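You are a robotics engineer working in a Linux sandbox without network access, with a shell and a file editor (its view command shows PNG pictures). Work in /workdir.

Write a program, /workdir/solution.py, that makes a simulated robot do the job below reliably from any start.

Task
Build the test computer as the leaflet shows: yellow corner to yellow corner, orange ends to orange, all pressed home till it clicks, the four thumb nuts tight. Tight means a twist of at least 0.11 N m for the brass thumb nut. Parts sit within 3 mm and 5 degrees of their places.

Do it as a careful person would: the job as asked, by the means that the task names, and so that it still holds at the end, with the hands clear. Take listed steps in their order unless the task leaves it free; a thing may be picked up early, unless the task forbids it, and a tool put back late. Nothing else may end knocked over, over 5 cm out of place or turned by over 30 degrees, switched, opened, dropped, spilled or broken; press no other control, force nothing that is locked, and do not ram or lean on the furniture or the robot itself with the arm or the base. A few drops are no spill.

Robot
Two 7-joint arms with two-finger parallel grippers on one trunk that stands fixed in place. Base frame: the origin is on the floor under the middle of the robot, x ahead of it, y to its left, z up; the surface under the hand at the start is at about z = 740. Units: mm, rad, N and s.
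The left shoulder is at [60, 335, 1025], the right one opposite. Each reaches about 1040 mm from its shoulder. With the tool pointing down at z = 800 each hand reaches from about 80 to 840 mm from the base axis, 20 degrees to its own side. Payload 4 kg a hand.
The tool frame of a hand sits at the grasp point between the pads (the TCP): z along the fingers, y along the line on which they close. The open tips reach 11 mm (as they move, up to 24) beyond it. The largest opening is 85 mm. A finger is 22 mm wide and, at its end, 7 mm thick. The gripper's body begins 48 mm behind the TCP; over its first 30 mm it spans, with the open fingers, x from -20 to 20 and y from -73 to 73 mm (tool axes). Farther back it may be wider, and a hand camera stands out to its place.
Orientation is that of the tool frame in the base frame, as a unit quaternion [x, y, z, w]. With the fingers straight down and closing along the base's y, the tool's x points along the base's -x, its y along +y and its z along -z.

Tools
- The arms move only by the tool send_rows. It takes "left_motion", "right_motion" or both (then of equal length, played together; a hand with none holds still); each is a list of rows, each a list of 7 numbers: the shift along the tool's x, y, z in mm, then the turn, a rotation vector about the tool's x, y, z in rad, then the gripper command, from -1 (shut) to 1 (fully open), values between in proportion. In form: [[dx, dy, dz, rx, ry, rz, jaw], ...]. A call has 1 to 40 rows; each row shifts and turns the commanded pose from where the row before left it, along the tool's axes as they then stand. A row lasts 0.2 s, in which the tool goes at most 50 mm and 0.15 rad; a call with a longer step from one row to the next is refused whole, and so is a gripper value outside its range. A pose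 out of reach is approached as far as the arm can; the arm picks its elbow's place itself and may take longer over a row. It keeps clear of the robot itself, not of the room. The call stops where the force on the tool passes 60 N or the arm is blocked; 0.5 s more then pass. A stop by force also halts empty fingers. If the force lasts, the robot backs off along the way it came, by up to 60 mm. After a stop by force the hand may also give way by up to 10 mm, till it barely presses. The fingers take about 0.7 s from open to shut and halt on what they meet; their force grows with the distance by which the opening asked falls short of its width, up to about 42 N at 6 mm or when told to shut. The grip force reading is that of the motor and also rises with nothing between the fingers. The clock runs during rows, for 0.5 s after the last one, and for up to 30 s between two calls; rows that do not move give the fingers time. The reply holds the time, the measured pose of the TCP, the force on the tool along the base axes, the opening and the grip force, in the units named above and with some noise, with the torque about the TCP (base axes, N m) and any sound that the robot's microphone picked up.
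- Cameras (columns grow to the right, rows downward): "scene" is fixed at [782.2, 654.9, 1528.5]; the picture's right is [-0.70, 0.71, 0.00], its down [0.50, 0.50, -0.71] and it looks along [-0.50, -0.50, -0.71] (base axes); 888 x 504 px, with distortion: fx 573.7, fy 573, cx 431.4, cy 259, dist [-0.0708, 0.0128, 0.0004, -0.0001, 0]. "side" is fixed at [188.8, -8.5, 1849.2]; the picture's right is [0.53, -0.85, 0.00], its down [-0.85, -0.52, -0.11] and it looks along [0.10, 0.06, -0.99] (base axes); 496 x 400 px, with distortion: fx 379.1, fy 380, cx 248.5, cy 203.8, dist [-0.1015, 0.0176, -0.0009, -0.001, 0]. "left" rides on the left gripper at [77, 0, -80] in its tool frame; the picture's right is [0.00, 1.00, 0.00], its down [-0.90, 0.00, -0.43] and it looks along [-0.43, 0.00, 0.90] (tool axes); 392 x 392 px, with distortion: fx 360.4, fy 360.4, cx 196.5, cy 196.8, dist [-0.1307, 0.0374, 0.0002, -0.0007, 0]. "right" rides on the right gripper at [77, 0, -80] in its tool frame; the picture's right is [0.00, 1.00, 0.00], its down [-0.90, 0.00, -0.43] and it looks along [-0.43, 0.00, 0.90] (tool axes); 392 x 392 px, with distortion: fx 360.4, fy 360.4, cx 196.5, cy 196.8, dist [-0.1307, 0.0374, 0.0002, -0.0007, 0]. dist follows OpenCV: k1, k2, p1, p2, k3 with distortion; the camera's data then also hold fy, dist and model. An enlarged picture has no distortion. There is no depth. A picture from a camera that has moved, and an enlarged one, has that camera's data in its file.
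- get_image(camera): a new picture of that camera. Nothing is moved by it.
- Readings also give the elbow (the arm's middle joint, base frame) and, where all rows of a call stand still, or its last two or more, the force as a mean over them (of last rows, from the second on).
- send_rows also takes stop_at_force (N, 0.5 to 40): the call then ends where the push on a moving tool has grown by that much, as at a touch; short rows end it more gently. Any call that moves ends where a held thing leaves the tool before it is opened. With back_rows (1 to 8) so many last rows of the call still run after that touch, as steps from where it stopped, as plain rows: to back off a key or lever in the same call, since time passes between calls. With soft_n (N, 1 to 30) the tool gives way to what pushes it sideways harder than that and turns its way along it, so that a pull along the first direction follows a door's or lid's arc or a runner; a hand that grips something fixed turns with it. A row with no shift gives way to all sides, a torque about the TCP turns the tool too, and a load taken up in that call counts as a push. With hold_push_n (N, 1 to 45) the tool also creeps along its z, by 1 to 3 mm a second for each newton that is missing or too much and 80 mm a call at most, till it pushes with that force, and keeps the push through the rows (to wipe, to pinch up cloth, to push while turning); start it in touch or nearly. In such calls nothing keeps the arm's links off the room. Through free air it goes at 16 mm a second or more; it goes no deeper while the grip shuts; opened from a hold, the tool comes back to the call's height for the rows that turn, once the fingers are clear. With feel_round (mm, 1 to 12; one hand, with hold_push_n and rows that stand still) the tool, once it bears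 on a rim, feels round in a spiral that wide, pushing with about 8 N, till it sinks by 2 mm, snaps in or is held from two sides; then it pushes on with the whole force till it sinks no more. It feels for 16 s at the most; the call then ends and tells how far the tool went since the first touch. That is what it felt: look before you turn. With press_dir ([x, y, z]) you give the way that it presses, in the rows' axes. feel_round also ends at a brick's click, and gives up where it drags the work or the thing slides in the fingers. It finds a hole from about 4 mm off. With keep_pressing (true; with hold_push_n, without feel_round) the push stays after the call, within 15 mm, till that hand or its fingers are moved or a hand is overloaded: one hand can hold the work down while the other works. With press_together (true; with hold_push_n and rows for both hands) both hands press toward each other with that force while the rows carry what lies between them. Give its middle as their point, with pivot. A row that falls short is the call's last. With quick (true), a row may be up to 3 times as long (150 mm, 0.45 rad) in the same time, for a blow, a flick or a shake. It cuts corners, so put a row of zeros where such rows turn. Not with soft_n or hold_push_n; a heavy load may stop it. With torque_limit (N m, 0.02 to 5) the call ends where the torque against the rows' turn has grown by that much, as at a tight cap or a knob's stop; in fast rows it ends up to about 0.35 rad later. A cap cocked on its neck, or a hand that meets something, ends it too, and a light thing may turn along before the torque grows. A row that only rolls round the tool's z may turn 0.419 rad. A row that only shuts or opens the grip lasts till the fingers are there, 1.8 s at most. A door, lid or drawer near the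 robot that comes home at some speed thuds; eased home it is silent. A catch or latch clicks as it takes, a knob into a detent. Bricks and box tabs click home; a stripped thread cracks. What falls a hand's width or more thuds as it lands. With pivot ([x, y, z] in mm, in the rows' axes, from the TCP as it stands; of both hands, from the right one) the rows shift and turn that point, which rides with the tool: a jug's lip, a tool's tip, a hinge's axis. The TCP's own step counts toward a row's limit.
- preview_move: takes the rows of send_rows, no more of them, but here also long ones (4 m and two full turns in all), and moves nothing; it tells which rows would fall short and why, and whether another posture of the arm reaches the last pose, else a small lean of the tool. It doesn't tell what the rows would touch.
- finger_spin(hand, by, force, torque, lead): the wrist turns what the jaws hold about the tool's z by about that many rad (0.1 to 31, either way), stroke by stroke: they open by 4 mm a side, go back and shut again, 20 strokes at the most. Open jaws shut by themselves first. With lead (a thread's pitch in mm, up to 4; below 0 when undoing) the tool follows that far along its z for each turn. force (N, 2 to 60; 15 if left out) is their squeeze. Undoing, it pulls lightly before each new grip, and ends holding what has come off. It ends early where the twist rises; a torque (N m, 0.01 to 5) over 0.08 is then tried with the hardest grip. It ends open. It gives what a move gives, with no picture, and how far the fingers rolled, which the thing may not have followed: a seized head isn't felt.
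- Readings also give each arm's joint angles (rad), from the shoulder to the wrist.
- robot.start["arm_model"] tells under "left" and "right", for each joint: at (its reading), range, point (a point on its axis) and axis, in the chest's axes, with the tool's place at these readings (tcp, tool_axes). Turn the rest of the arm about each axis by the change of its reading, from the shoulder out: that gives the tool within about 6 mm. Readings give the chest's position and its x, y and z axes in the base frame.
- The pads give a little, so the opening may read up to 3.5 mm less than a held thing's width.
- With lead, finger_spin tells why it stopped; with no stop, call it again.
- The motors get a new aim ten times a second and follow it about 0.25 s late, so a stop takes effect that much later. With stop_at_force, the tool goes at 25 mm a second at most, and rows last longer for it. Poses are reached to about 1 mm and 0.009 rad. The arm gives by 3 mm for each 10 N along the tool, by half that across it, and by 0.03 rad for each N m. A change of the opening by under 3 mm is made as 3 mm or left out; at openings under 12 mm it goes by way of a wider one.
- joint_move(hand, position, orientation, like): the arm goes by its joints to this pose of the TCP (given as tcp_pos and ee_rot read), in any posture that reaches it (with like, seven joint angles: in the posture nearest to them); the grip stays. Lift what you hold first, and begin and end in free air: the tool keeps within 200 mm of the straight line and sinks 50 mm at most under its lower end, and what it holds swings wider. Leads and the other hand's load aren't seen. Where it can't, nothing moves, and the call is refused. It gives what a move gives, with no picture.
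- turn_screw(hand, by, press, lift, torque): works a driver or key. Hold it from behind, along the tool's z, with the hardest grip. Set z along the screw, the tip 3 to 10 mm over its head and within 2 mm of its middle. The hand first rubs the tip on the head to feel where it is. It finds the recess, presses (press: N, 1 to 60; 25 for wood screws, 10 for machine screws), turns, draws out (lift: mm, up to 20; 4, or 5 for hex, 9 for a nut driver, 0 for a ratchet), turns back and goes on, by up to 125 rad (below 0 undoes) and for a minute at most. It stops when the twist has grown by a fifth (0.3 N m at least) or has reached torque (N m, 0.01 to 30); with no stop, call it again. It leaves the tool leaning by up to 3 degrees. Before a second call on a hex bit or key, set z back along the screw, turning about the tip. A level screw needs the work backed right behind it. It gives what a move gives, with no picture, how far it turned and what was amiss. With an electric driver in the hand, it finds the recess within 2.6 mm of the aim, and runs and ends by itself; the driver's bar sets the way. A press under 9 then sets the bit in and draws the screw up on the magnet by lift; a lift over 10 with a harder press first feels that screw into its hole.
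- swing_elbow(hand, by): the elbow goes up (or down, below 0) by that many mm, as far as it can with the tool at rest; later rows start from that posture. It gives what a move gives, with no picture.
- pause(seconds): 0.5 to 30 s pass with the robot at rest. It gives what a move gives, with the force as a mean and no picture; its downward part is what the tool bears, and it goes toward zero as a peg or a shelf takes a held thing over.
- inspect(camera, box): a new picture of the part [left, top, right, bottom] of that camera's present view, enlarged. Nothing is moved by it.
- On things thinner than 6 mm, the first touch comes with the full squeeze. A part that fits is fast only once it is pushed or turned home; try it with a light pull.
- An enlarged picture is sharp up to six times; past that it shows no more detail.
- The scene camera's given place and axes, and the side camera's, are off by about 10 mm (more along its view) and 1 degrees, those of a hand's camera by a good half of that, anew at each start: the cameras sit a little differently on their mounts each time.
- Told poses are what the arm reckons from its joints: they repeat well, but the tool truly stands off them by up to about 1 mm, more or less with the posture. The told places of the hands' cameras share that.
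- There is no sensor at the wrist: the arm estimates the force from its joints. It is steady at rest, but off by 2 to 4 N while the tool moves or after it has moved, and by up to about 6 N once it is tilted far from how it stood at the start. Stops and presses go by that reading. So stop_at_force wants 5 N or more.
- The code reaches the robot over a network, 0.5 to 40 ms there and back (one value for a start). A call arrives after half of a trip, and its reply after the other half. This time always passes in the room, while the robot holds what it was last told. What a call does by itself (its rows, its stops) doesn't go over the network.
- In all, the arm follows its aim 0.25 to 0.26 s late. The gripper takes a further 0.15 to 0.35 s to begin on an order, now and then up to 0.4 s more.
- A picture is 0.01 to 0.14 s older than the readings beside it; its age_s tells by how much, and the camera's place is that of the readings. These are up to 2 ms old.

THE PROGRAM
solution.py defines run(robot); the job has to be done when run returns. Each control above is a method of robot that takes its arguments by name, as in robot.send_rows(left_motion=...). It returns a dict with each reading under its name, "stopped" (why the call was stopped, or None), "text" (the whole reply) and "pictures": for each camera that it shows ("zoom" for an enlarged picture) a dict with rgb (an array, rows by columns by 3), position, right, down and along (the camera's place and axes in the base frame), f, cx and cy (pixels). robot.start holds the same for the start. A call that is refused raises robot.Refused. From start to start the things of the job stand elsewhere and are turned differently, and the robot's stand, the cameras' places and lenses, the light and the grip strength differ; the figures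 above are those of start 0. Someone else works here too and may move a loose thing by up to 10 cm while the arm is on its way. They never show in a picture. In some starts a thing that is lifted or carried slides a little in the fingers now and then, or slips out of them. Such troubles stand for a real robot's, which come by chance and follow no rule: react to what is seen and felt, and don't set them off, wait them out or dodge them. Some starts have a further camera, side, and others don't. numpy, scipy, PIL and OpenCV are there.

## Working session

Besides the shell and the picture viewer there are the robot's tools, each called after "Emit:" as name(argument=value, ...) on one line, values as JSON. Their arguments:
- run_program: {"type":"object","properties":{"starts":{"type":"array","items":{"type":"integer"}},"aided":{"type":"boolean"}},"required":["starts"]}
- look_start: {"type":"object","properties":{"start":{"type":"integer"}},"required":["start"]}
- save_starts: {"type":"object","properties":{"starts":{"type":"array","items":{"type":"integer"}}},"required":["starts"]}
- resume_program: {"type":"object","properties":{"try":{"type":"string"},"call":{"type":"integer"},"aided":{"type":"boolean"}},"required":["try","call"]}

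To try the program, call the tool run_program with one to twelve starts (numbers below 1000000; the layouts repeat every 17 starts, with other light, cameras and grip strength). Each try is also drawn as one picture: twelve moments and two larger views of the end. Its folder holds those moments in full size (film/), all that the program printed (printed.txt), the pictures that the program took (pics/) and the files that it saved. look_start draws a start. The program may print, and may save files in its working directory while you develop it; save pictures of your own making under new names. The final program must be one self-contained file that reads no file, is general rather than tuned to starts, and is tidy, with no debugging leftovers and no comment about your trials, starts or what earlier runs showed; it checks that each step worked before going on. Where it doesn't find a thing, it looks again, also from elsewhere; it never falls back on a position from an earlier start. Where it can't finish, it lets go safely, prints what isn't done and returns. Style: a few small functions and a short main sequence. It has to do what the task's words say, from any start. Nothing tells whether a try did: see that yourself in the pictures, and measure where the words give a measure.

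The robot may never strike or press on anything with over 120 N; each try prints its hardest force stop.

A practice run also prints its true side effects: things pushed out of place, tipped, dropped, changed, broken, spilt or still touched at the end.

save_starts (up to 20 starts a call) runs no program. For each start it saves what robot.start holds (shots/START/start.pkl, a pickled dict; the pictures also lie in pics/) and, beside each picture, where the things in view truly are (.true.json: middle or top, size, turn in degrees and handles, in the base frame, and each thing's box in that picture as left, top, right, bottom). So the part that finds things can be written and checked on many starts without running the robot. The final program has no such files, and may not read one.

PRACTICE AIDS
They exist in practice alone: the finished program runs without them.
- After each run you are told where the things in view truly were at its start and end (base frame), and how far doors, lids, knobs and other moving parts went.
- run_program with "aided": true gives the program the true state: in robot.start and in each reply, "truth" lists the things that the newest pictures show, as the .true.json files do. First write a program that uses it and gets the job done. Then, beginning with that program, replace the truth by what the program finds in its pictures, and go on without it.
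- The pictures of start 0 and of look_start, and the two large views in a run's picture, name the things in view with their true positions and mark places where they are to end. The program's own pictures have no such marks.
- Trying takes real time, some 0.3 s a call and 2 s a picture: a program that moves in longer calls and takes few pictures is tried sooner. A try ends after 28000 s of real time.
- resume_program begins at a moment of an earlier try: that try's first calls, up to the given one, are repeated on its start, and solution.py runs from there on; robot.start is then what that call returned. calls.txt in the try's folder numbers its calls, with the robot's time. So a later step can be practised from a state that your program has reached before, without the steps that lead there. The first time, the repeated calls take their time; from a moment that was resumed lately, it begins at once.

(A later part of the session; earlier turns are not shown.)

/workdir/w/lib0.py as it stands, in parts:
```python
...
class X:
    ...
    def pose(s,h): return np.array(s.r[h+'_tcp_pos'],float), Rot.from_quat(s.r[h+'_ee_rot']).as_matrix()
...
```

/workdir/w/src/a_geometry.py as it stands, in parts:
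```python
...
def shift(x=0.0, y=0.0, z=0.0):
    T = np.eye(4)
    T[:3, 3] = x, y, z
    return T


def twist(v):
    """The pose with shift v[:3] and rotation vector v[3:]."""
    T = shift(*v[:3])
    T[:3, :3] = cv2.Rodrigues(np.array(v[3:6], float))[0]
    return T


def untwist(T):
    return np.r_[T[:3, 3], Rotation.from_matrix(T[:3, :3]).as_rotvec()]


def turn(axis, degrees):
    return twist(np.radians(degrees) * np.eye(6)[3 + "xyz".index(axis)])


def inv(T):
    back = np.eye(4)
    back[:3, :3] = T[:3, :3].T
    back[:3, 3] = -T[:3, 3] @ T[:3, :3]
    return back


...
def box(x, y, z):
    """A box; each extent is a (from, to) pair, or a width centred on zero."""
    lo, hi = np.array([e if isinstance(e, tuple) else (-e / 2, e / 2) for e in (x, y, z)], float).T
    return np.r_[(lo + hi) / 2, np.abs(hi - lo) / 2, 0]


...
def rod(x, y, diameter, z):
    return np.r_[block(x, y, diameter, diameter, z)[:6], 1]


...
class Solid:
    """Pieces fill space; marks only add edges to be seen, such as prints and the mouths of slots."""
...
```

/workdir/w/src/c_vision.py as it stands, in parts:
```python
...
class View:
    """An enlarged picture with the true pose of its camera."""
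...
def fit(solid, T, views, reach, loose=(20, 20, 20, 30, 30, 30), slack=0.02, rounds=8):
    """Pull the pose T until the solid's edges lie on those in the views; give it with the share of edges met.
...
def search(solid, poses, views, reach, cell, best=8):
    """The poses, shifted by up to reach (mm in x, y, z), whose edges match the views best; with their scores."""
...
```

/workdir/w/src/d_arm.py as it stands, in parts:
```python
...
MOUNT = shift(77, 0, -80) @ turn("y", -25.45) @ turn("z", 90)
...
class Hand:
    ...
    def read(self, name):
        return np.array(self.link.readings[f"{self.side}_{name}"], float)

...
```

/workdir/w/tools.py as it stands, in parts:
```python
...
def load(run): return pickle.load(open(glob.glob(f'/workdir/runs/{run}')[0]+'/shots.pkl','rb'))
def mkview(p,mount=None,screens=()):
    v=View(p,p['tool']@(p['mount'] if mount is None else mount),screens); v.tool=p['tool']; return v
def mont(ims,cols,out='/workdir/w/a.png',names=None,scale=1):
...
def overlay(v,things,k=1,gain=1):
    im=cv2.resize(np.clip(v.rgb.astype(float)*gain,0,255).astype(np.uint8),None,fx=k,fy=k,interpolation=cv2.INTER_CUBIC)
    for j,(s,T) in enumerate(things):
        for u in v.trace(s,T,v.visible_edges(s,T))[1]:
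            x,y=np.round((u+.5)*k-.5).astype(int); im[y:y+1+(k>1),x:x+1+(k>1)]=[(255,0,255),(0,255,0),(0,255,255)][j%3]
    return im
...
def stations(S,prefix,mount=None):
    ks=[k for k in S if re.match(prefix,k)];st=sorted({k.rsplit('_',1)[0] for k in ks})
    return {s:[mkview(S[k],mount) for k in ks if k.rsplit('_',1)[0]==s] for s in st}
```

Emit:
run_program(starts=[0,13,16,33,50])

```text
start 0: the program ran to its end; ended at 67 s after 142 calls; force stops 0; side effects: none; picture: runs/009_start0/film.png
truly, at the start (base frame, mm): green mainboard middle [458.0, 385.0, 782.0], turned -90.0 degrees; processor middle [340.0, -90.0, 767.0], turned -90.0 degrees; brass thumb nut middle [396.0, 513.0, 758.0], turned -24.0 degrees; brass thumb nut middle [254.0, 494.0, 758.0], turned 117.0 degrees; brass thumb nut middle [313.0, 381.0, 758.0], turned -80.0 degrees; brass thumb nut middle [263.0, 126.0, 758.0], turned 103.0 degrees; socket frame middle [336.0, -172.0, 764.0], turned -90.0 degrees; chipset heat sink middle [290.0, -301.0, 757.0], turned -140.0 degrees; wireless module middle [249.0, 22.0, 755.0], turned -122.0 degrees; security module middle [270.0, -145.0, 769.0], turned -90.0 degrees; beeper module middle [338.0, -299.0, 757.0], turned 58.0 degrees; boot stick middle [270.0, -255.0, 778.0], turned -90.0 degrees; white memory module middle [443.0, -236.0, 769.0], turned -90.0 degrees; white memory module middle [443.0, -284.0, 769.0], turned -90.0 degrees; tower cooler middle [453.0, -95.0, 808.0], turned -90.0 degrees; cooler fan middle [596.0, -191.0, 781.0], turned 178.0 degrees
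truly, at the end (base frame, mm): green mainboard middle [458.0, 385.0, 782.0], turned -90.0 degrees; processor middle [340.0, -90.0, 767.0], turned -90.0 degrees; brass thumb nut middle [396.0, 513.0, 758.0], turned -24.0 degrees; brass thumb nut middle [254.0, 494.0, 758.0], turned 117.0 degrees; brass thumb nut middle [313.0, 381.0, 758.0], turned -80.0 degrees; brass thumb nut middle [263.0, 126.0, 758.0], turned 103.0 degrees; socket frame middle [336.0, -172.0, 764.0], turned -90.0 degrees; chipset heat sink middle [290.0, -301.0, 757.0], turned -140.0 degrees; wireless module middle [249.0, 22.0, 755.0], turned -122.0 degrees; security module middle [270.0, -145.0, 769.0], turned -90.0 degrees; beeper module middle [338.0, -299.0, 757.0], turned 58.0 degrees; boot stick middle [270.0, -255.0, 778.0], turned -90.0 degrees; white memory module middle [443.0, -236.0, 769.0], turned -90.0 degrees; white memory module middle [443.0, -284.0, 769.0], turned -90.0 degrees; tower cooler middle [453.0, -95.0, 808.0], turned -90.0 degrees; cooler fan middle [596.0, -191.0, 781.0], turned 178.0 degrees

start 13: the program ran to its end; ended at 64 s after 155 calls; force stops 0; side effects: none; picture: runs/009_start13/film.png
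truly, at the start (base frame, mm): green mainboard middle [458.0, 285.0, 782.0], turned -90.0 degrees; processor middle [340.0, -190.0, 767.0], turned -90.0 degrees; brass thumb nut middle [256.0, 276.0, 758.0], turned 178.0 degrees; brass thumb nut middle [297.0, 281.0, 758.0], turned -134.0 degrees; brass thumb nut middle [240.0, 366.0, 758.0], turned 1.0 degrees; brass thumb nut middle [268.0, 132.0, 758.0], turned 78.0 degrees; socket frame middle [336.0, -272.0, 764.0], turned -90.0 degrees; chipset heat sink middle [336.0, -355.0, 765.0], turned -90.0 degrees; wireless module middle [226.0, -408.0, 752.0], turned -122.0 degrees; security module middle [270.0, -245.0, 769.0], turned -90.0 degrees; beeper module middle [257.0, -422.0, 745.0], turned -91.0 degrees; boot stick middle [270.0, -355.0, 778.0], turned -90.0 degrees; white memory module middle [443.0, -336.0, 769.0], turned -90.0 degrees; white memory module middle [443.0, -384.0, 769.0], turned -90.0 degrees; tower cooler middle [453.0, -195.0, 808.0], turned -90.0 degrees; cooler fan middle [453.0, -278.0, 792.0], turned -90.0 degrees
truly, at the end (base frame, mm): green mainboard middle [458.0, 285.0, 782.0], turned -90.0 degrees; processor middle [340.0, -190.0, 767.0], turned -90.0 degrees; brass thumb nut middle [256.0, 276.0, 758.0], turned 178.0 degrees; brass thumb nut middle [297.0, 281.0, 758.0], turned -134.0 degrees; brass thumb nut middle [240.0, 366.0, 758.0], turned 1.0 degrees; brass thumb nut middle [268.0, 132.0, 758.0], turned 78.0 degrees; socket frame middle [336.0, -272.0, 764.0], turned -90.0 degrees; chipset heat sink middle [336.0, -355.0, 765.0], turned -90.0 degrees; wireless module middle [226.0, -408.0, 752.0], turned -122.0 degrees; security module middle [270.0, -245.0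, 769.0], turned -90.0 degrees; beeper module middle [257.0, -422.0, 745.0], turned -91.0 degrees; boot stick middle [270.0, -355.0, 778.0], turned -90.0 degrees; white memory module middle [443.0, -336.0, 769.0], turned -90.0 degrees; white memory module middle [443.0, -384.0, 769.0], turned -90.0 degrees; tower cooler middle [453.0, -195.0, 808.0], turned -90.0 degrees; cooler fan middle [453.0, -278.0, 792.0], turned -90.0 degrees

start 16: the program ran to its end; ended at 107 s after 134 calls; force stops 0; side effects: none; picture: runs/009_start16/film.png
truly, at the start (base frame, mm): green mainboard middle [458.0, 185.0, 782.0], turned -90.0 degrees; processor middle [340.0, -290.0, 767.0], turned -90.0 degrees; brass thumb nut middle [317.0, 290.0, 758.0], turned -37.0 degrees; brass thumb nut middle [210.0, 212.0, 748.0], turned 91.0 degrees; brass thumb nut middle [342.0, 190.0, 758.0], turned 85.0 degrees; brass thumb nut middle [242.0, 54.0, 758.0], turned 148.0 degrees; socket frame middle [336.0, -372.0, 764.0], turned -90.0 degrees; chipset heat sink middle [226.0, -380.0, 751.0], turned -97.0 degrees; wireless module middle [219.0, -296.0, 744.0], turned 89.0 degrees; security module middle [270.0, -345.0, 769.0], turned -90.0 degrees; beeper module middle [249.0, -487.0, 757.0], turned -40.0 degrees; boot stick middle [270.0, -455.0, 778.0], turned -90.0 degrees; white memory module middle [443.0, -436.0, 769.0], turned -90.0 degrees; white memory module middle [443.0, -484.0, 769.0], turned -90.0 degrees; tower cooler middle [453.0, -295.0, 808.0], turned -90.0 degrees; cooler fan middle [453.0, -378.0, 792.0], turned -90.0 degrees
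truly, at the end (base frame, mm): green mainboard middle [458.0, 185.0, 782.0], turned -90.0 degrees; processor middle [340.0, -290.0, 767.0], turned -90.0 degrees; brass thumb nut middle [317.0, 290.0, 758.0], turned -37.0 degrees; brass thumb nut middle [210.0, 212.0, 748.0], turned 91.0 degrees; brass thumb nut middle [342.0, 190.0, 758.0], turned 85.0 degrees; brass thumb nut middle [242.0, 54.0, 758.0], turned 148.0 degrees; socket frame middle [336.0, -372.0, 764.0], turned -90.0 degrees; chipset heat sink middle [226.0, -380.0, 751.0], turned -97.0 degrees; wireless module middle [219.0, -296.0, 744.0], turned 89.0 degrees; security module middle [270.0, -345.0, 769.0], turned -90.0 degrees; beeper module middle [249.0, -487.0, 757.0], turned -40.0 degrees; boot stick middle [270.0, -455.0, 778.0], turned -90.0 degrees; white memory module middle [443.0, -436.0, 769.0], turned -90.0 degrees; white memory module middle [443.0, -484.0, 769.0], turned -90.0 degrees; tower cooler middle [453.0, -295.0, 808.0], turned -90.0 degrees; cooler fan middle [453.0, -378.0, 792.0], turned -90.0 degrees

start 33: the program ran to its end; ended at 105 s after 134 calls; force stops 0; side effects: none; picture: runs/009_start33/film.png
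truly, at the start (base frame, mm): green mainboard middle [458.0, 185.0, 782.0], turned -90.0 degrees; processor middle [340.0, -290.0, 767.0], turned -90.0 degrees; brass thumb nut middle [317.0, 290.0, 758.0], turned -37.0 degrees; brass thumb nut middle [210.0, 212.0, 748.0], turned 91.0 degrees; brass thumb nut middle [342.0, 190.0, 758.0], turned 85.0 degrees; brass thumb nut middle [242.0, 54.0, 758.0], turned 148.0 degrees; socket frame middle [336.0, -372.0, 764.0], turned -90.0 degrees; chipset heat sink middle [226.0, -380.0, 751.0], turned -97.0 degrees; wireless module middle [219.0, -296.0, 744.0], turned 89.0 degrees; security module middle [270.0, -345.0, 769.0], turned -90.0 degrees; beeper module middle [249.0, -487.0, 757.0], turned -40.0 degrees; boot stick middle [270.0, -455.0, 778.0], turned -90.0 degrees; white memory module middle [443.0, -436.0, 769.0], turned -90.0 degrees; white memory module middle [443.0, -484.0, 769.0], turned -90.0 degrees; tower cooler middle [453.0, -295.0, 808.0], turned -90.0 degrees; cooler fan middle [453.0, -378.0, 792.0], turned -90.0 degrees
truly, at the end (base frame, mm): green mainboard middle [458.0, 185.0, 782.0], turned -90.0 degrees; processor middle [340.0, -290.0, 767.0], turned -90.0 degrees; brass thumb nut middle [317.0, 290.0, 758.0], turned -37.0 degrees; brass thumb nut middle [210.0, 212.0, 748.0], turned 91.0 degrees; brass thumb nut middle [342.0, 190.0, 758.0], turned 85.0 degrees; brass thumb nut middle [242.0, 54.0, 758.0], turned 148.0 degrees; socket frame middle [336.0, -372.0, 764.0], turned -90.0 degrees; chipset heat sink middle [226.0, -380.0, 751.0], turned -97.0 degrees; wireless module middle [219.0, -296.0, 744.0], turned 89.0 degrees; security module middle [270.0, -345.0, 769.0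], turned -90.0 degrees; beeper module middle [249.0, -487.0, 757.0], turned -40.0 degrees; boot stick middle [270.0, -455.0, 778.0], turned -90.0 degrees; white memory module middle [443.0, -436.0, 769.0], turned -90.0 degrees; white memory module middle [443.0, -484.0, 769.0], turned -90.0 degrees; tower cooler middle [453.0, -295.0, 808.0], turned -90.0 degrees; cooler fan middle [453.0, -378.0, 792.0], turned -90.0 degrees

start 50: the program ran to its end; ended at 102 s after 134 calls; force stops 0; side effects: none; picture: runs/009_start50/film.png
truly, at the start (base frame, mm): green mainboard middle [458.0, 185.0, 782.0], turned -90.0 degrees; processor middle [340.0, -290.0, 767.0], turned -90.0 degrees; brass thumb nut middle [317.0, 290.0, 758.0], turned -37.0 degrees; brass thumb nut middle [210.0, 212.0, 748.0], turned 91.0 degrees; brass thumb nut middle [342.0, 190.0, 758.0], turned 85.0 degrees; brass thumb nut middle [242.0, 54.0, 758.0], turned 148.0 degrees; socket frame middle [336.0, -372.0, 764.0], turned -90.0 degrees; chipset heat sink middle [226.0, -380.0, 751.0], turned -97.0 degrees; wireless module middle [219.0, -296.0, 744.0], turned 89.0 degrees; security module middle [270.0, -345.0, 769.0], turned -90.0 degrees; beeper module middle [249.0, -487.0, 757.0], turned -40.0 degrees; boot stick middle [270.0, -455.0, 778.0], turned -90.0 degrees; white memory module middle [443.0, -436.0, 769.0], turned -90.0 degrees; white memory module middle [443.0, -484.0, 769.0], turned -90.0 degrees; tower cooler middle [453.0, -295.0, 808.0], turned -90.0 degrees; cooler fan middle [453.0, -378.0, 792.0], turned -90.0 degrees
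truly, at the end (base frame, mm): green mainboard middle [458.0, 185.0, 782.0], turned -90.0 degrees; processor middle [340.0, -290.0, 767.0], turned -90.0 degrees; brass thumb nut middle [317.0, 290.0, 758.0], turned -37.0 degrees; brass thumb nut middle [210.0, 212.0, 748.0], turned 91.0 degrees; brass thumb nut middle [342.0, 190.0, 758.0], turned 85.0 degrees; brass thumb nut middle [242.0, 54.0, 758.0], turned 148.0 degrees; socket frame middle [336.0, -372.0, 764.0], turned -90.0 degrees; chipset heat sink middle [226.0, -380.0, 751.0], turned -97.0 degrees; wireless module middle [219.0, -296.0, 744.0], turned 89.0 degrees; security module middle [270.0, -345.0, 769.0], turned -90.0 degrees; beeper module middle [249.0, -487.0, 757.0], turned -40.0 degrees; boot stick middle [270.0, -455.0, 778.0], turned -90.0 degrees; white memory module middle [443.0, -436.0, 769.0], turned -90.0 degrees; white memory module middle [443.0, -484.0, 769.0], turned -90.0 degrees; tower cooler middle [453.0, -295.0, 808.0], turned -90.0 degrees; cooler fan middle [453.0, -378.0, 792.0], turned -90.0 degrees
```

```bash
cd /workdir; cat > w/t5.py <<'E'
exec(open('/workdir/w/tools.py').read())
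def tipz(w): return np.sqrt(57.49**2-(w/2-5.6)**2)-33
F=turn('x',90)   # solid frame: x = tool x, y = tool z, z = -tool y
def fingers(w):
    t=tipz(w);P=[]
    for s in(-1,1):
        a,b,c=s*w/2,s*(w/2+1.5),s*(w/2+6.5)
        P+=[box(22,(t-37.5,t-5),(a,b)),box(22,(t-37.5,t-5),(b,c)),box(12,(t-5.1,t),(a,c)),rod(6,t-5,10,(a,c)),rod(-6,t-5,10,(a,c))]
    return Solid(P,spacing=.5)
dr,npc,_,_=pickle.load(open('w/board.pkl','rb'));B=Solid(dr[:npc],dr[npc:],1.0)
deg=np.array([1,1,1,57.3,57.3,57.3])
ims=[];MM={}
for run in('009_start16','009_start33','009_start50','009_start0','009_start13'):
  S=load(run)
  for side in('left','right'):
    for w in(85,60,30):
        ps=[S[f'fing{side}_{w}_{s}'] for s in(-1,1)];vs=[View(p,MOUNT) for p in ps];s=fingers(ps[0]['width']);t0=time.time()
        poses=[shift(*(d*MOUNT[:3,2]))@F for d in range(-14,15,1)]
        c=search(s,poses,vs,(8,8,0),0.5,3)
        T,sc=max((fit(s,c[0],vs,1.0,(10,10,10,2,2,2),rounds=16,slack=.001) for c in c),key=lambda r:r[1])
        M=F@inv(T)@MOUNT;MM[run,side,w]=M
        print(run,side,w,ps[0]['width'],untwist(inv(MOUNT)@M)*deg,round(sc,2),round(time.time()-t0,2))
        if w==60: ims+=[overlay(v,[(s,T)],1,1.5) for v in vs]
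mont(ims,5);pickle.dump(MM,open('w/mm.pkl','wb'))
E
python3 w/t5.py
```

```text
009_start16 left 85 85.3 [ 5.63 -2.36  3.67 -0.26  0.09 -0.71] 0.53 0.5
009_start16 left 60 60.5 [ 5.5  -2.53  3.45 -0.33  0.13 -0.76] 0.57 0.49
009_start16 left 30 30.4 [ 0.14 -2.52  2.45 -0.22  2.55 -0.93] 0.22 0.52
009_start16 right 85 85.3 [-2.41  1.54 -0.09  0.43  0.4   0.  ] 0.55 0.47
009_start16 right 60 60.5 [-2.47  1.35 -0.28  0.37  0.43  0.  ] 0.58 0.49
009_start16 right 30 30.4 [-2.46  1.39 -0.07  0.39  0.43  0.01] 0.6 0.48
009_start33 left 85 85.2 [-3.71 -1.37 -3.69  0.07 -0.14 -0.5 ] 0.55 0.42
009_start33 left 60 60.5 [-3.76 -1.62 -4.02 -0.03 -0.13 -0.52] 0.6 0.51
009_start33 left 30 30.5 [-1.76 -6.11 -7.26 -1.73 -0.81 -0.26] 0.41 0.41
009_start33 right 85 85.2 [ 0.81  4.87 10.16  0.02 -0.25  0.44] 0.5 0.38
009_start33 right 60 60.5 [ 0.79  4.68  9.83 -0.08 -0.23  0.46] 0.55 0.47
009_start33 right 30 30.5 [ 0.75  4.55  9.79 -0.11 -0.21  0.45] 0.58 0.51
009_start50 left 85 85.0 [ 0.11 -0.28 -9.53  0.27  0.24 -0.11] 0.57 0.51
009_start50 left 60 60.5 [  0.07  -0.5  -10.19   0.22   0.24  -0.12] 0.6 0.5
009_start50 left 30 30.4 [ 0.11 -0.31 -9.89  0.29  0.22 -0.13] 0.62 0.46
009_start50 right 85 85.0 [ -4.72   0.55 -10.89   0.46  -0.52  -0.09] 0.48 0.46
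009_start50 right 60 59.8 [ -4.04  -0.95 -12.23   0.07  -0.68  -0.34] 0.42 0.41
009_start50 right 30 30.1 [ -3.56  -3.21 -14.19  -0.78  -0.97  -0.24] 0.45 0.45
009_start0 left 85 85.2 [ 0.34 -0.21  9.89  0.02  0.14 -0.38] 0.5 0.4
009_start0 left 60 60.4 [ 0.36 -0.31  9.67 -0.03  0.12 -0.38] 0.58 0.44
009_start0 left 30 30.4 [ 0.36 -0.33  9.8  -0.04  0.11 -0.39] 0.61 0.46
009_start0 right 85 85.2 [ 0.16  0.94 -1.43  0.01 -0.1   0.22] 0.53 0.41
009_start0 right 60 60.4 [ 0.19  0.81 -1.68 -0.04 -0.11  0.23] 0.56 0.44
009_start0 right 30 29.9 [ 0.14  1.43 -0.32  0.1  -0.1   0.21] 0.58 0.45
009_start13 left 85 85.3 [ 0.87  4.13  2.51  0.09  0.01 -0.07] 0.51 0.43
009_start13 left 60 60.3 [ 0.85  4.18  2.6   0.11  0.01 -0.07] 0.58 0.5
009_start13 left 30 30.4 [ 0.88  4.17  2.62  0.12 -0.   -0.06] 0.6 0.47
009_start13 right 85 85.3 [-2.74 -4.25 -5.24 -1.09 -0.97  0.86] 0.29 0.46
009_start13 right 60 60.3 [ -2.14  -2.83 -10.48   0.68  -0.81   1.3 ] 0.27 0.51
009_start13 right 30 30.4 [-5.71 -0.96 -2.89  0.32  0.31  0.05] 0.26 0.5
```

View /workdir/w/a.png

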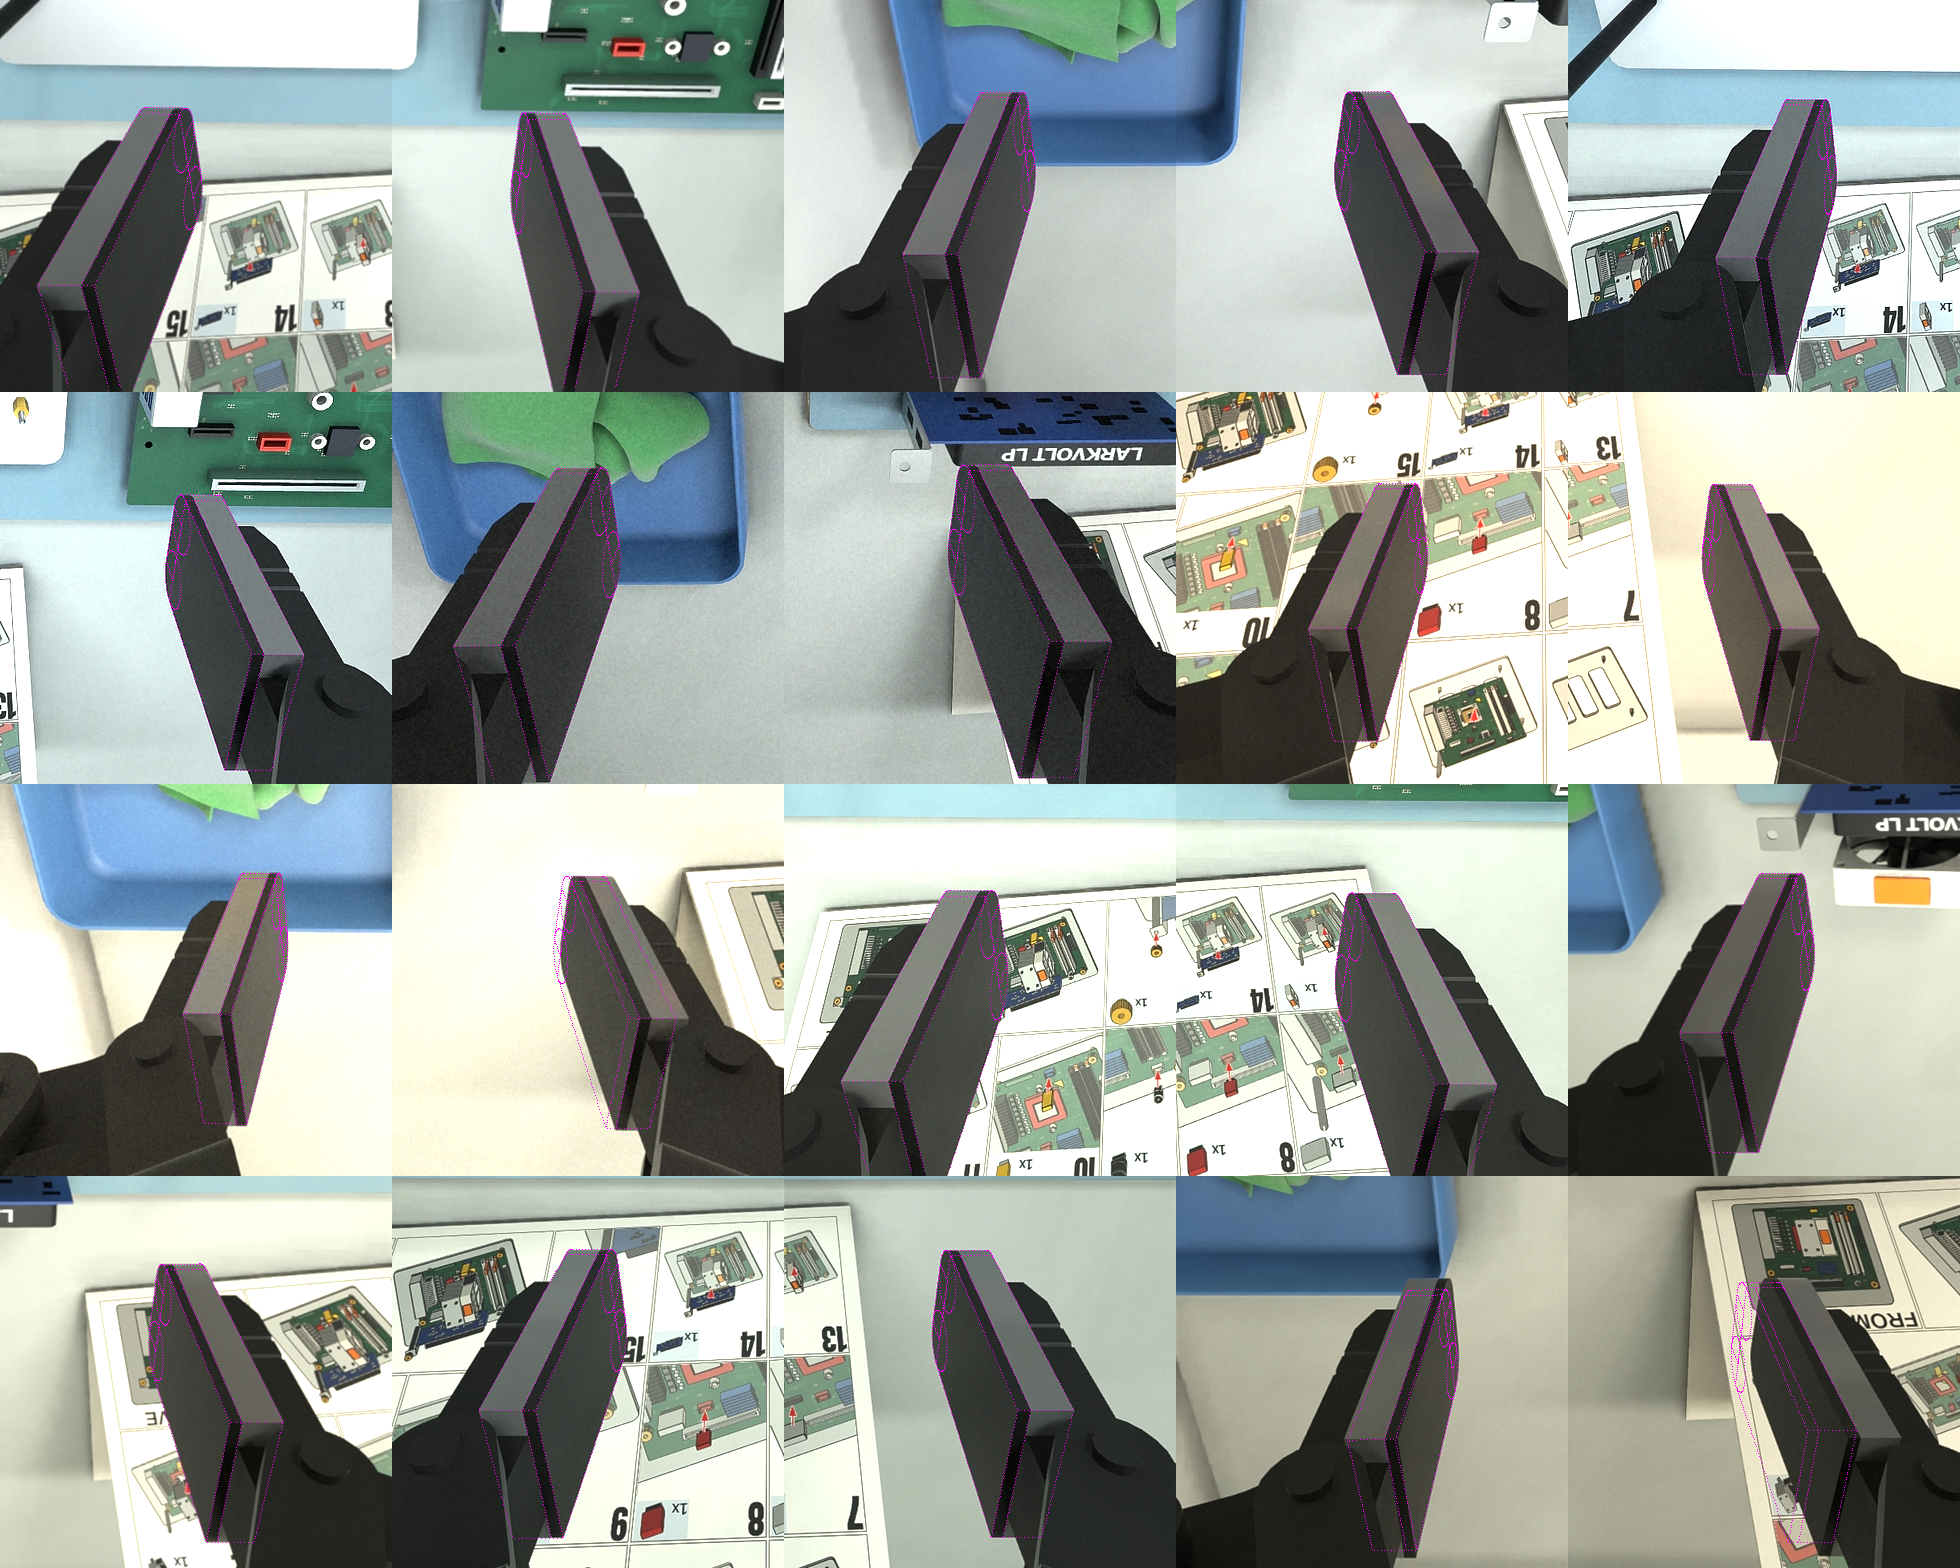

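```bash
cd /workdir; cat > w/t5.py <<'E'
exec(open('/workdir/w/tools.py').read())
def tipz(w): return np.sqrt(57.49**2-(w/2-5.6)**2)-33
F=turn('x',90)   # solid frame: x = tool x, y = tool z, z = -tool y
def fingers(w):
    t=tipz(w);P=[]
    for s in(-1,1):
        a,b,c=s*w/2,s*(w/2+1.5),s*(w/2+6.5)
        P+=[box(22,(t-37.5,t-5),(a,b)),box(22,(t-37.5,t-5),(b,c)),box(12,(t-5.1,t),(a,c)),rod(6,t-5,10,(a,c)),rod(-6,t-5,10,(a,c))]
    return Solid(P,spacing=.5)
dr,npc,_,_=pickle.load(open('w/board.pkl','rb'));B=Solid(dr[:npc],dr[npc:],1.0)
deg=np.array([1,1,1,57.3,57.3,57.3])
ims=[];MM={}
for run in('009_start16','009_start33','009_start50','009_start0','009_start13'):
  S=load(run)
  for side in('left','right'):
    for w in(85,60):
        ps=[S[f'fing{side}_{w}_{s}'] for s in(-1,1)];vs=[View(p,np.eye(4)) for p in ps];s=fingers(ps[0]['width']);t0=time.time()
        T=inv(MOUNT)@F
        for depth,reach,cell in((24,12,.8),(4,2,.4)):
            c=search(s,[shift(z=d)@T for d in np.linspace(-depth,depth,25)],vs,(reach,reach,0),cell,3);T=c[0][0]
        T,sc=max((fit(s,c[0],vs,1.0,(10,10,10,2,2,2),rounds=16,slack=.001) for c in c),key=lambda r:r[1])
        M=F@inv(T);MM[run,side,w]=M
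        print(run,side,w,ps[0]['width'],untwist(inv(MOUNT)@M)*deg,round(sc,2),round(time.time()-t0,2))
    st=stations(S,'mb'+side[0].upper(),M)
    if not st: continue
    Ts=[]
    for k,v in st.items():
        T=shift(458,185,766.6)
        c=search(B,[shift(*(d*v[0].pose[:3,2]))@T for d in range(-4,5,2)],v,(4,4,0),0.7,2)
        best=max((fit(B,c[0],v,1.2,(5,5,5,1,1,1),rounds=12) for c in c),key=lambda r:r[1]);Ts.append(best[0])
        print('   ',k,untwist(inv(T)@best[0])*deg,round(best[1],2))
    def res(x):
        return np.concatenate([untwist(inv(shift(458,185,766.6)@twist(x[6:]))@v[0].pose@twist(x[:6])@inv(v[0].pose)@T)*[1,1,1,300,300,300] for T,v in zip(Ts,st.values())])
    r=least_squares(res,np.zeros(12));print('  corr',r.x*np.tile(deg,2),'rms',np.sqrt((r.fun.reshape(-1,6)**2).mean(0)))
pickle.dump(MM,open('w/mm.pkl','wb'))
E
python3 w/t5.py
```

```text
009_start16 left 85 85.3 [ 5.63 -2.36  3.67 -0.26  0.09 -0.71] 0.53 0.69
009_start16 left 60 60.5 [ 5.5  -2.53  3.45 -0.33  0.13 -0.76] 0.57 0.7
    mbL_120_0 [-0.59 -0.36 -0.02 -0.05 -0.06  0.02] 0.64
    mbL_150_25 [-0.35 -0.04 -0.14 -0.08  0.02  0.08] 0.65
    mbL_20_0 [-0.83 -0.09 -0.11 -0.05  0.07  0.04] 0.63
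    mbL_240_0 [-0.72  0.41 -0.21  0.11  0.    0.1 ] 0.62
    mbL_290_50 [-0.26 -0.26  0.04 -0.02  0.03  0.02] 0.65
    mbL_320_25 [-0.93 -0.05  0.    0.03  0.06  0.06] 0.64
    mbL_60_50 [-0.9   0.62  0.07  0.02  0.06  0.11] 0.63
  corr [-0.17  0.1  -0.73 -0.05  0.02 -0.07 -0.7   0.05  0.7  -0.01  0.02  0.13] rms [0.26 0.12 0.1  0.23 0.13 0.18]
009_start16 right 85 85.3 [-2.41  1.54 -0.09  0.43  0.4   0.  ] 0.55 0.65
009_start16 right 60 60.5 [-2.47  1.35 -0.28  0.37  0.43  0.  ] 0.58 0.71
    mbR_150_25 [-0.07  0.36  0.1   0.03  0.03  0.15] 0.67
    mbR_240_0 [-0.11  0.33  0.48  0.05 -0.1   0.14] 0.68
    mbR_320_25 [ 0.03  0.73  0.6   0.01 -0.07  0.14] 0.67
    mbR_60_50 [-0.25  0.64  0.71  0.04 -0.15  0.16] 0.69
  corr [ 0.23  0.02  0.15  0.02 -0.07  0.16 -0.08  0.56  0.29  0.05 -0.04 -0.02] rms [0.08 0.06 0.23 0.19 0.14 0.08]
009_start33 left 85 85.2 [-3.71 -1.37 -3.69  0.07 -0.14 -0.5 ] 0.55 0.68
009_start33 left 60 60.5 [-3.76 -1.62 -4.02 -0.03 -0.13 -0.52] 0.6 0.7
    mbL_120_0 [ 0.57  0.16  0.73 -0.03 -0.12  0.07] 0.69
    mbL_150_25 [ 0.69 -0.16  1.   -0.11 -0.05  0.08] 0.67
    mbL_20_0 [ 0.99  0.02  0.71 -0.14 -0.1   0.1 ] 0.65
    mbL_240_0 [ 0.44 -0.56  0.5  -0.09 -0.04  0.04] 0.67
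    mbL_290_50 [ 1.06  0.31  1.01 -0.07 -0.08  0.05] 0.67
    mbL_320_25 [ 0.61 -0.28  0.88 -0.07 -0.15  0.05] 0.65
    mbL_60_50 [ 0.24 -0.36  0.57 -0.12 -0.06  0.09] 0.69
  corr [-0.26 -0.37  0.81  0.01  0.03 -0.07  0.71 -0.15 -0.07 -0.09 -0.08  0.14] rms [0.2  0.08 0.16 0.15 0.15 0.11]
009_start33 right 85 85.2 [ 0.81  4.88 10.16  0.02 -0.25  0.44] 0.5 0.56
009_start33 right 60 60.5 [ 0.79  4.68  9.83 -0.08 -0.23  0.46] 0.55 0.69
    mbR_150_25 [-0.02  0.51  0.79 -0.02 -0.    0.04] 0.67
    mbR_240_0 [-0.11  0.06  0.57 -0.05 -0.02  0.04] 0.66
    mbR_320_25 [ 0.18  0.29  0.67 -0.06 -0.06  0.03] 0.67
    mbR_60_50 [-0.03  0.51  0.71 -0.   -0.09  0.01] 0.7
  corr [-0.01 -0.18  0.35  0.04 -0.    0.03  0.06  0.44  0.24 -0.03 -0.04 -0.  ] rms [0.06 0.06 0.05 0.06 0.03 0.05]
009_start50 left 85 85.0 [ 0.11 -0.28 -9.53  0.27  0.24 -0.11] 0.57 0.57
009_start50 left 60 60.5 [  0.08  -0.5  -10.19   0.22   0.24  -0.12] 0.6 0.63
    mbL_120_0 [-0.27 -0.09  0.42 -0.06  0.07 -0.06] 0.67
    mbL_150_25 [-0.1  -0.2   0.25 -0.09  0.06 -0.01] 0.65
    mbL_20_0 [-0.08  0.16  0.4  -0.04  0.01 -0.02] 0.65
    mbL_240_0 [-0.03 -0.24  0.36 -0.07 -0.01 -0.03] 0.67
    mbL_290_50 [-0.02 -0.1   0.48 -0.06  0.02 -0.02] 0.66
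    mbL_320_25 [ 0.1  -0.14  0.42 -0.03 -0.01 -0.01] 0.66
    mbL_60_50 [-0.12 -0.55  0.26 -0.11  0.04 -0.  ] 0.68
  corr [ 0.11 -0.13  0.32  0.   -0.04  0.02 -0.05 -0.18  0.05 -0.07  0.02 -0.05] rms [0.08 0.15 0.09 0.12 0.09 0.06]
009_start50 right 85 85.0 [ -5.18   0.55 -10.59   0.52  -0.48  -0.46] 0.58 0.56
009_start50 right 60 59.8 [ -5.09   0.79 -10.12   0.58  -0.51  -0.44] 0.59 0.56
    mbR_150_25 [-0.55  0.12 -0.72 -0.1  -0.03 -0.05] 0.67
    mbR_240_0 [-0.19 -0.19 -1.14  0.02 -0.01 -0.04] 0.67
    mbR_320_25 [-0.03 -0.46 -0.79  0.01  0.13 -0.03] 0.67
    mbR_60_50 [ 0.43  0.12 -0.62 -0.17  0.09 -0.04] 0.68
  corr [ 0.24 -0.66 -0.72 -0.1  -0.02  0.04 -0.14 -0.21 -0.23 -0.06  0.05 -0.09] rms [0.13 0.08 0.11 0.04 0.03 0.05]
009_start0 left 85 85.2 [ 0.34 -0.21  9.89  0.02  0.14 -0.38] 0.5 0.54
009_start0 left 60 60.4 [ 0.36 -0.31  9.67 -0.03  0.12 -0.38] 0.58 0.58
009_start0 right 85 85.2 [ 0.16  0.94 -1.43  0.01 -0.1   0.22] 0.53 0.54
009_start0 right 60 60.4 [ 0.19  0.81 -1.68 -0.04 -0.11  0.23] 0.56 0.59
009_start13 left 85 85.3 [ 0.87  4.14  2.51  0.09  0.01 -0.07] 0.51 0.57
009_start13 left 60 60.3 [ 0.85  4.18  2.6   0.11  0.01 -0.07] 0.58 0.59
009_start13 right 85 85.3 [-7.03 -0.56 -2.77  0.47  0.18 -0.03] 0.52 0.53
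009_start13 right 60 60.3 [ -2.68  -1.24 -13.97   0.65  -0.45   1.52] 0.3 0.57
```

```bash
cd /workdir
cat >> w/tools.py <<'E'
DEG=np.array([1,1,1,57.2958,57.2958,57.2958])
def survey(run,side='right'):
    S=load(run);M=pickle.load(open('/workdir/w/mm.pkl','rb'))[run,side,85]
    return S,M
def sv(run,name,side='right'):
    S,M=survey(run,side);return {k:mkview(p,M) for k,p in S.items() if k.split('_')[0]==name}
E
cat > w/t4.py <<'E'
exec(open('/workdir/w/tools.py').read())
def m(run,names,out):
    ims=[];ns=[]
    for n in names:
        for k,v in sv(run,n).items(): ims.append(np.clip(v.rgb*1.3,0,255).astype(np.uint8));ns.append(k)
    mont(ims,6,names=ns,out=out,scale=.85)
m('009_start0',['processor','socketframe','securitymodule','bootstick'],'/workdir/w/a.png')
m('009_start0',['beepermodule','chipsetheatsink','whitememorymodule'],'/workdir/w/b.png')
print(sorted({k.split('_')[0] for k in load('009_start0')}))
E
python3 w/t4.py
```

```text
['beepermodule', 'bootstick', 'chipsetheatsink', 'coolerfan', 'fingleft', 'fingright', 'memA', 'memB', 'processor', 'securitymodule', 'socketframe', 'towercooler', 'videocard', 'videocardA', 'videocardB', 'whitememorymodule', 'whitememorymoduleB', 'wirelessmodule']
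```

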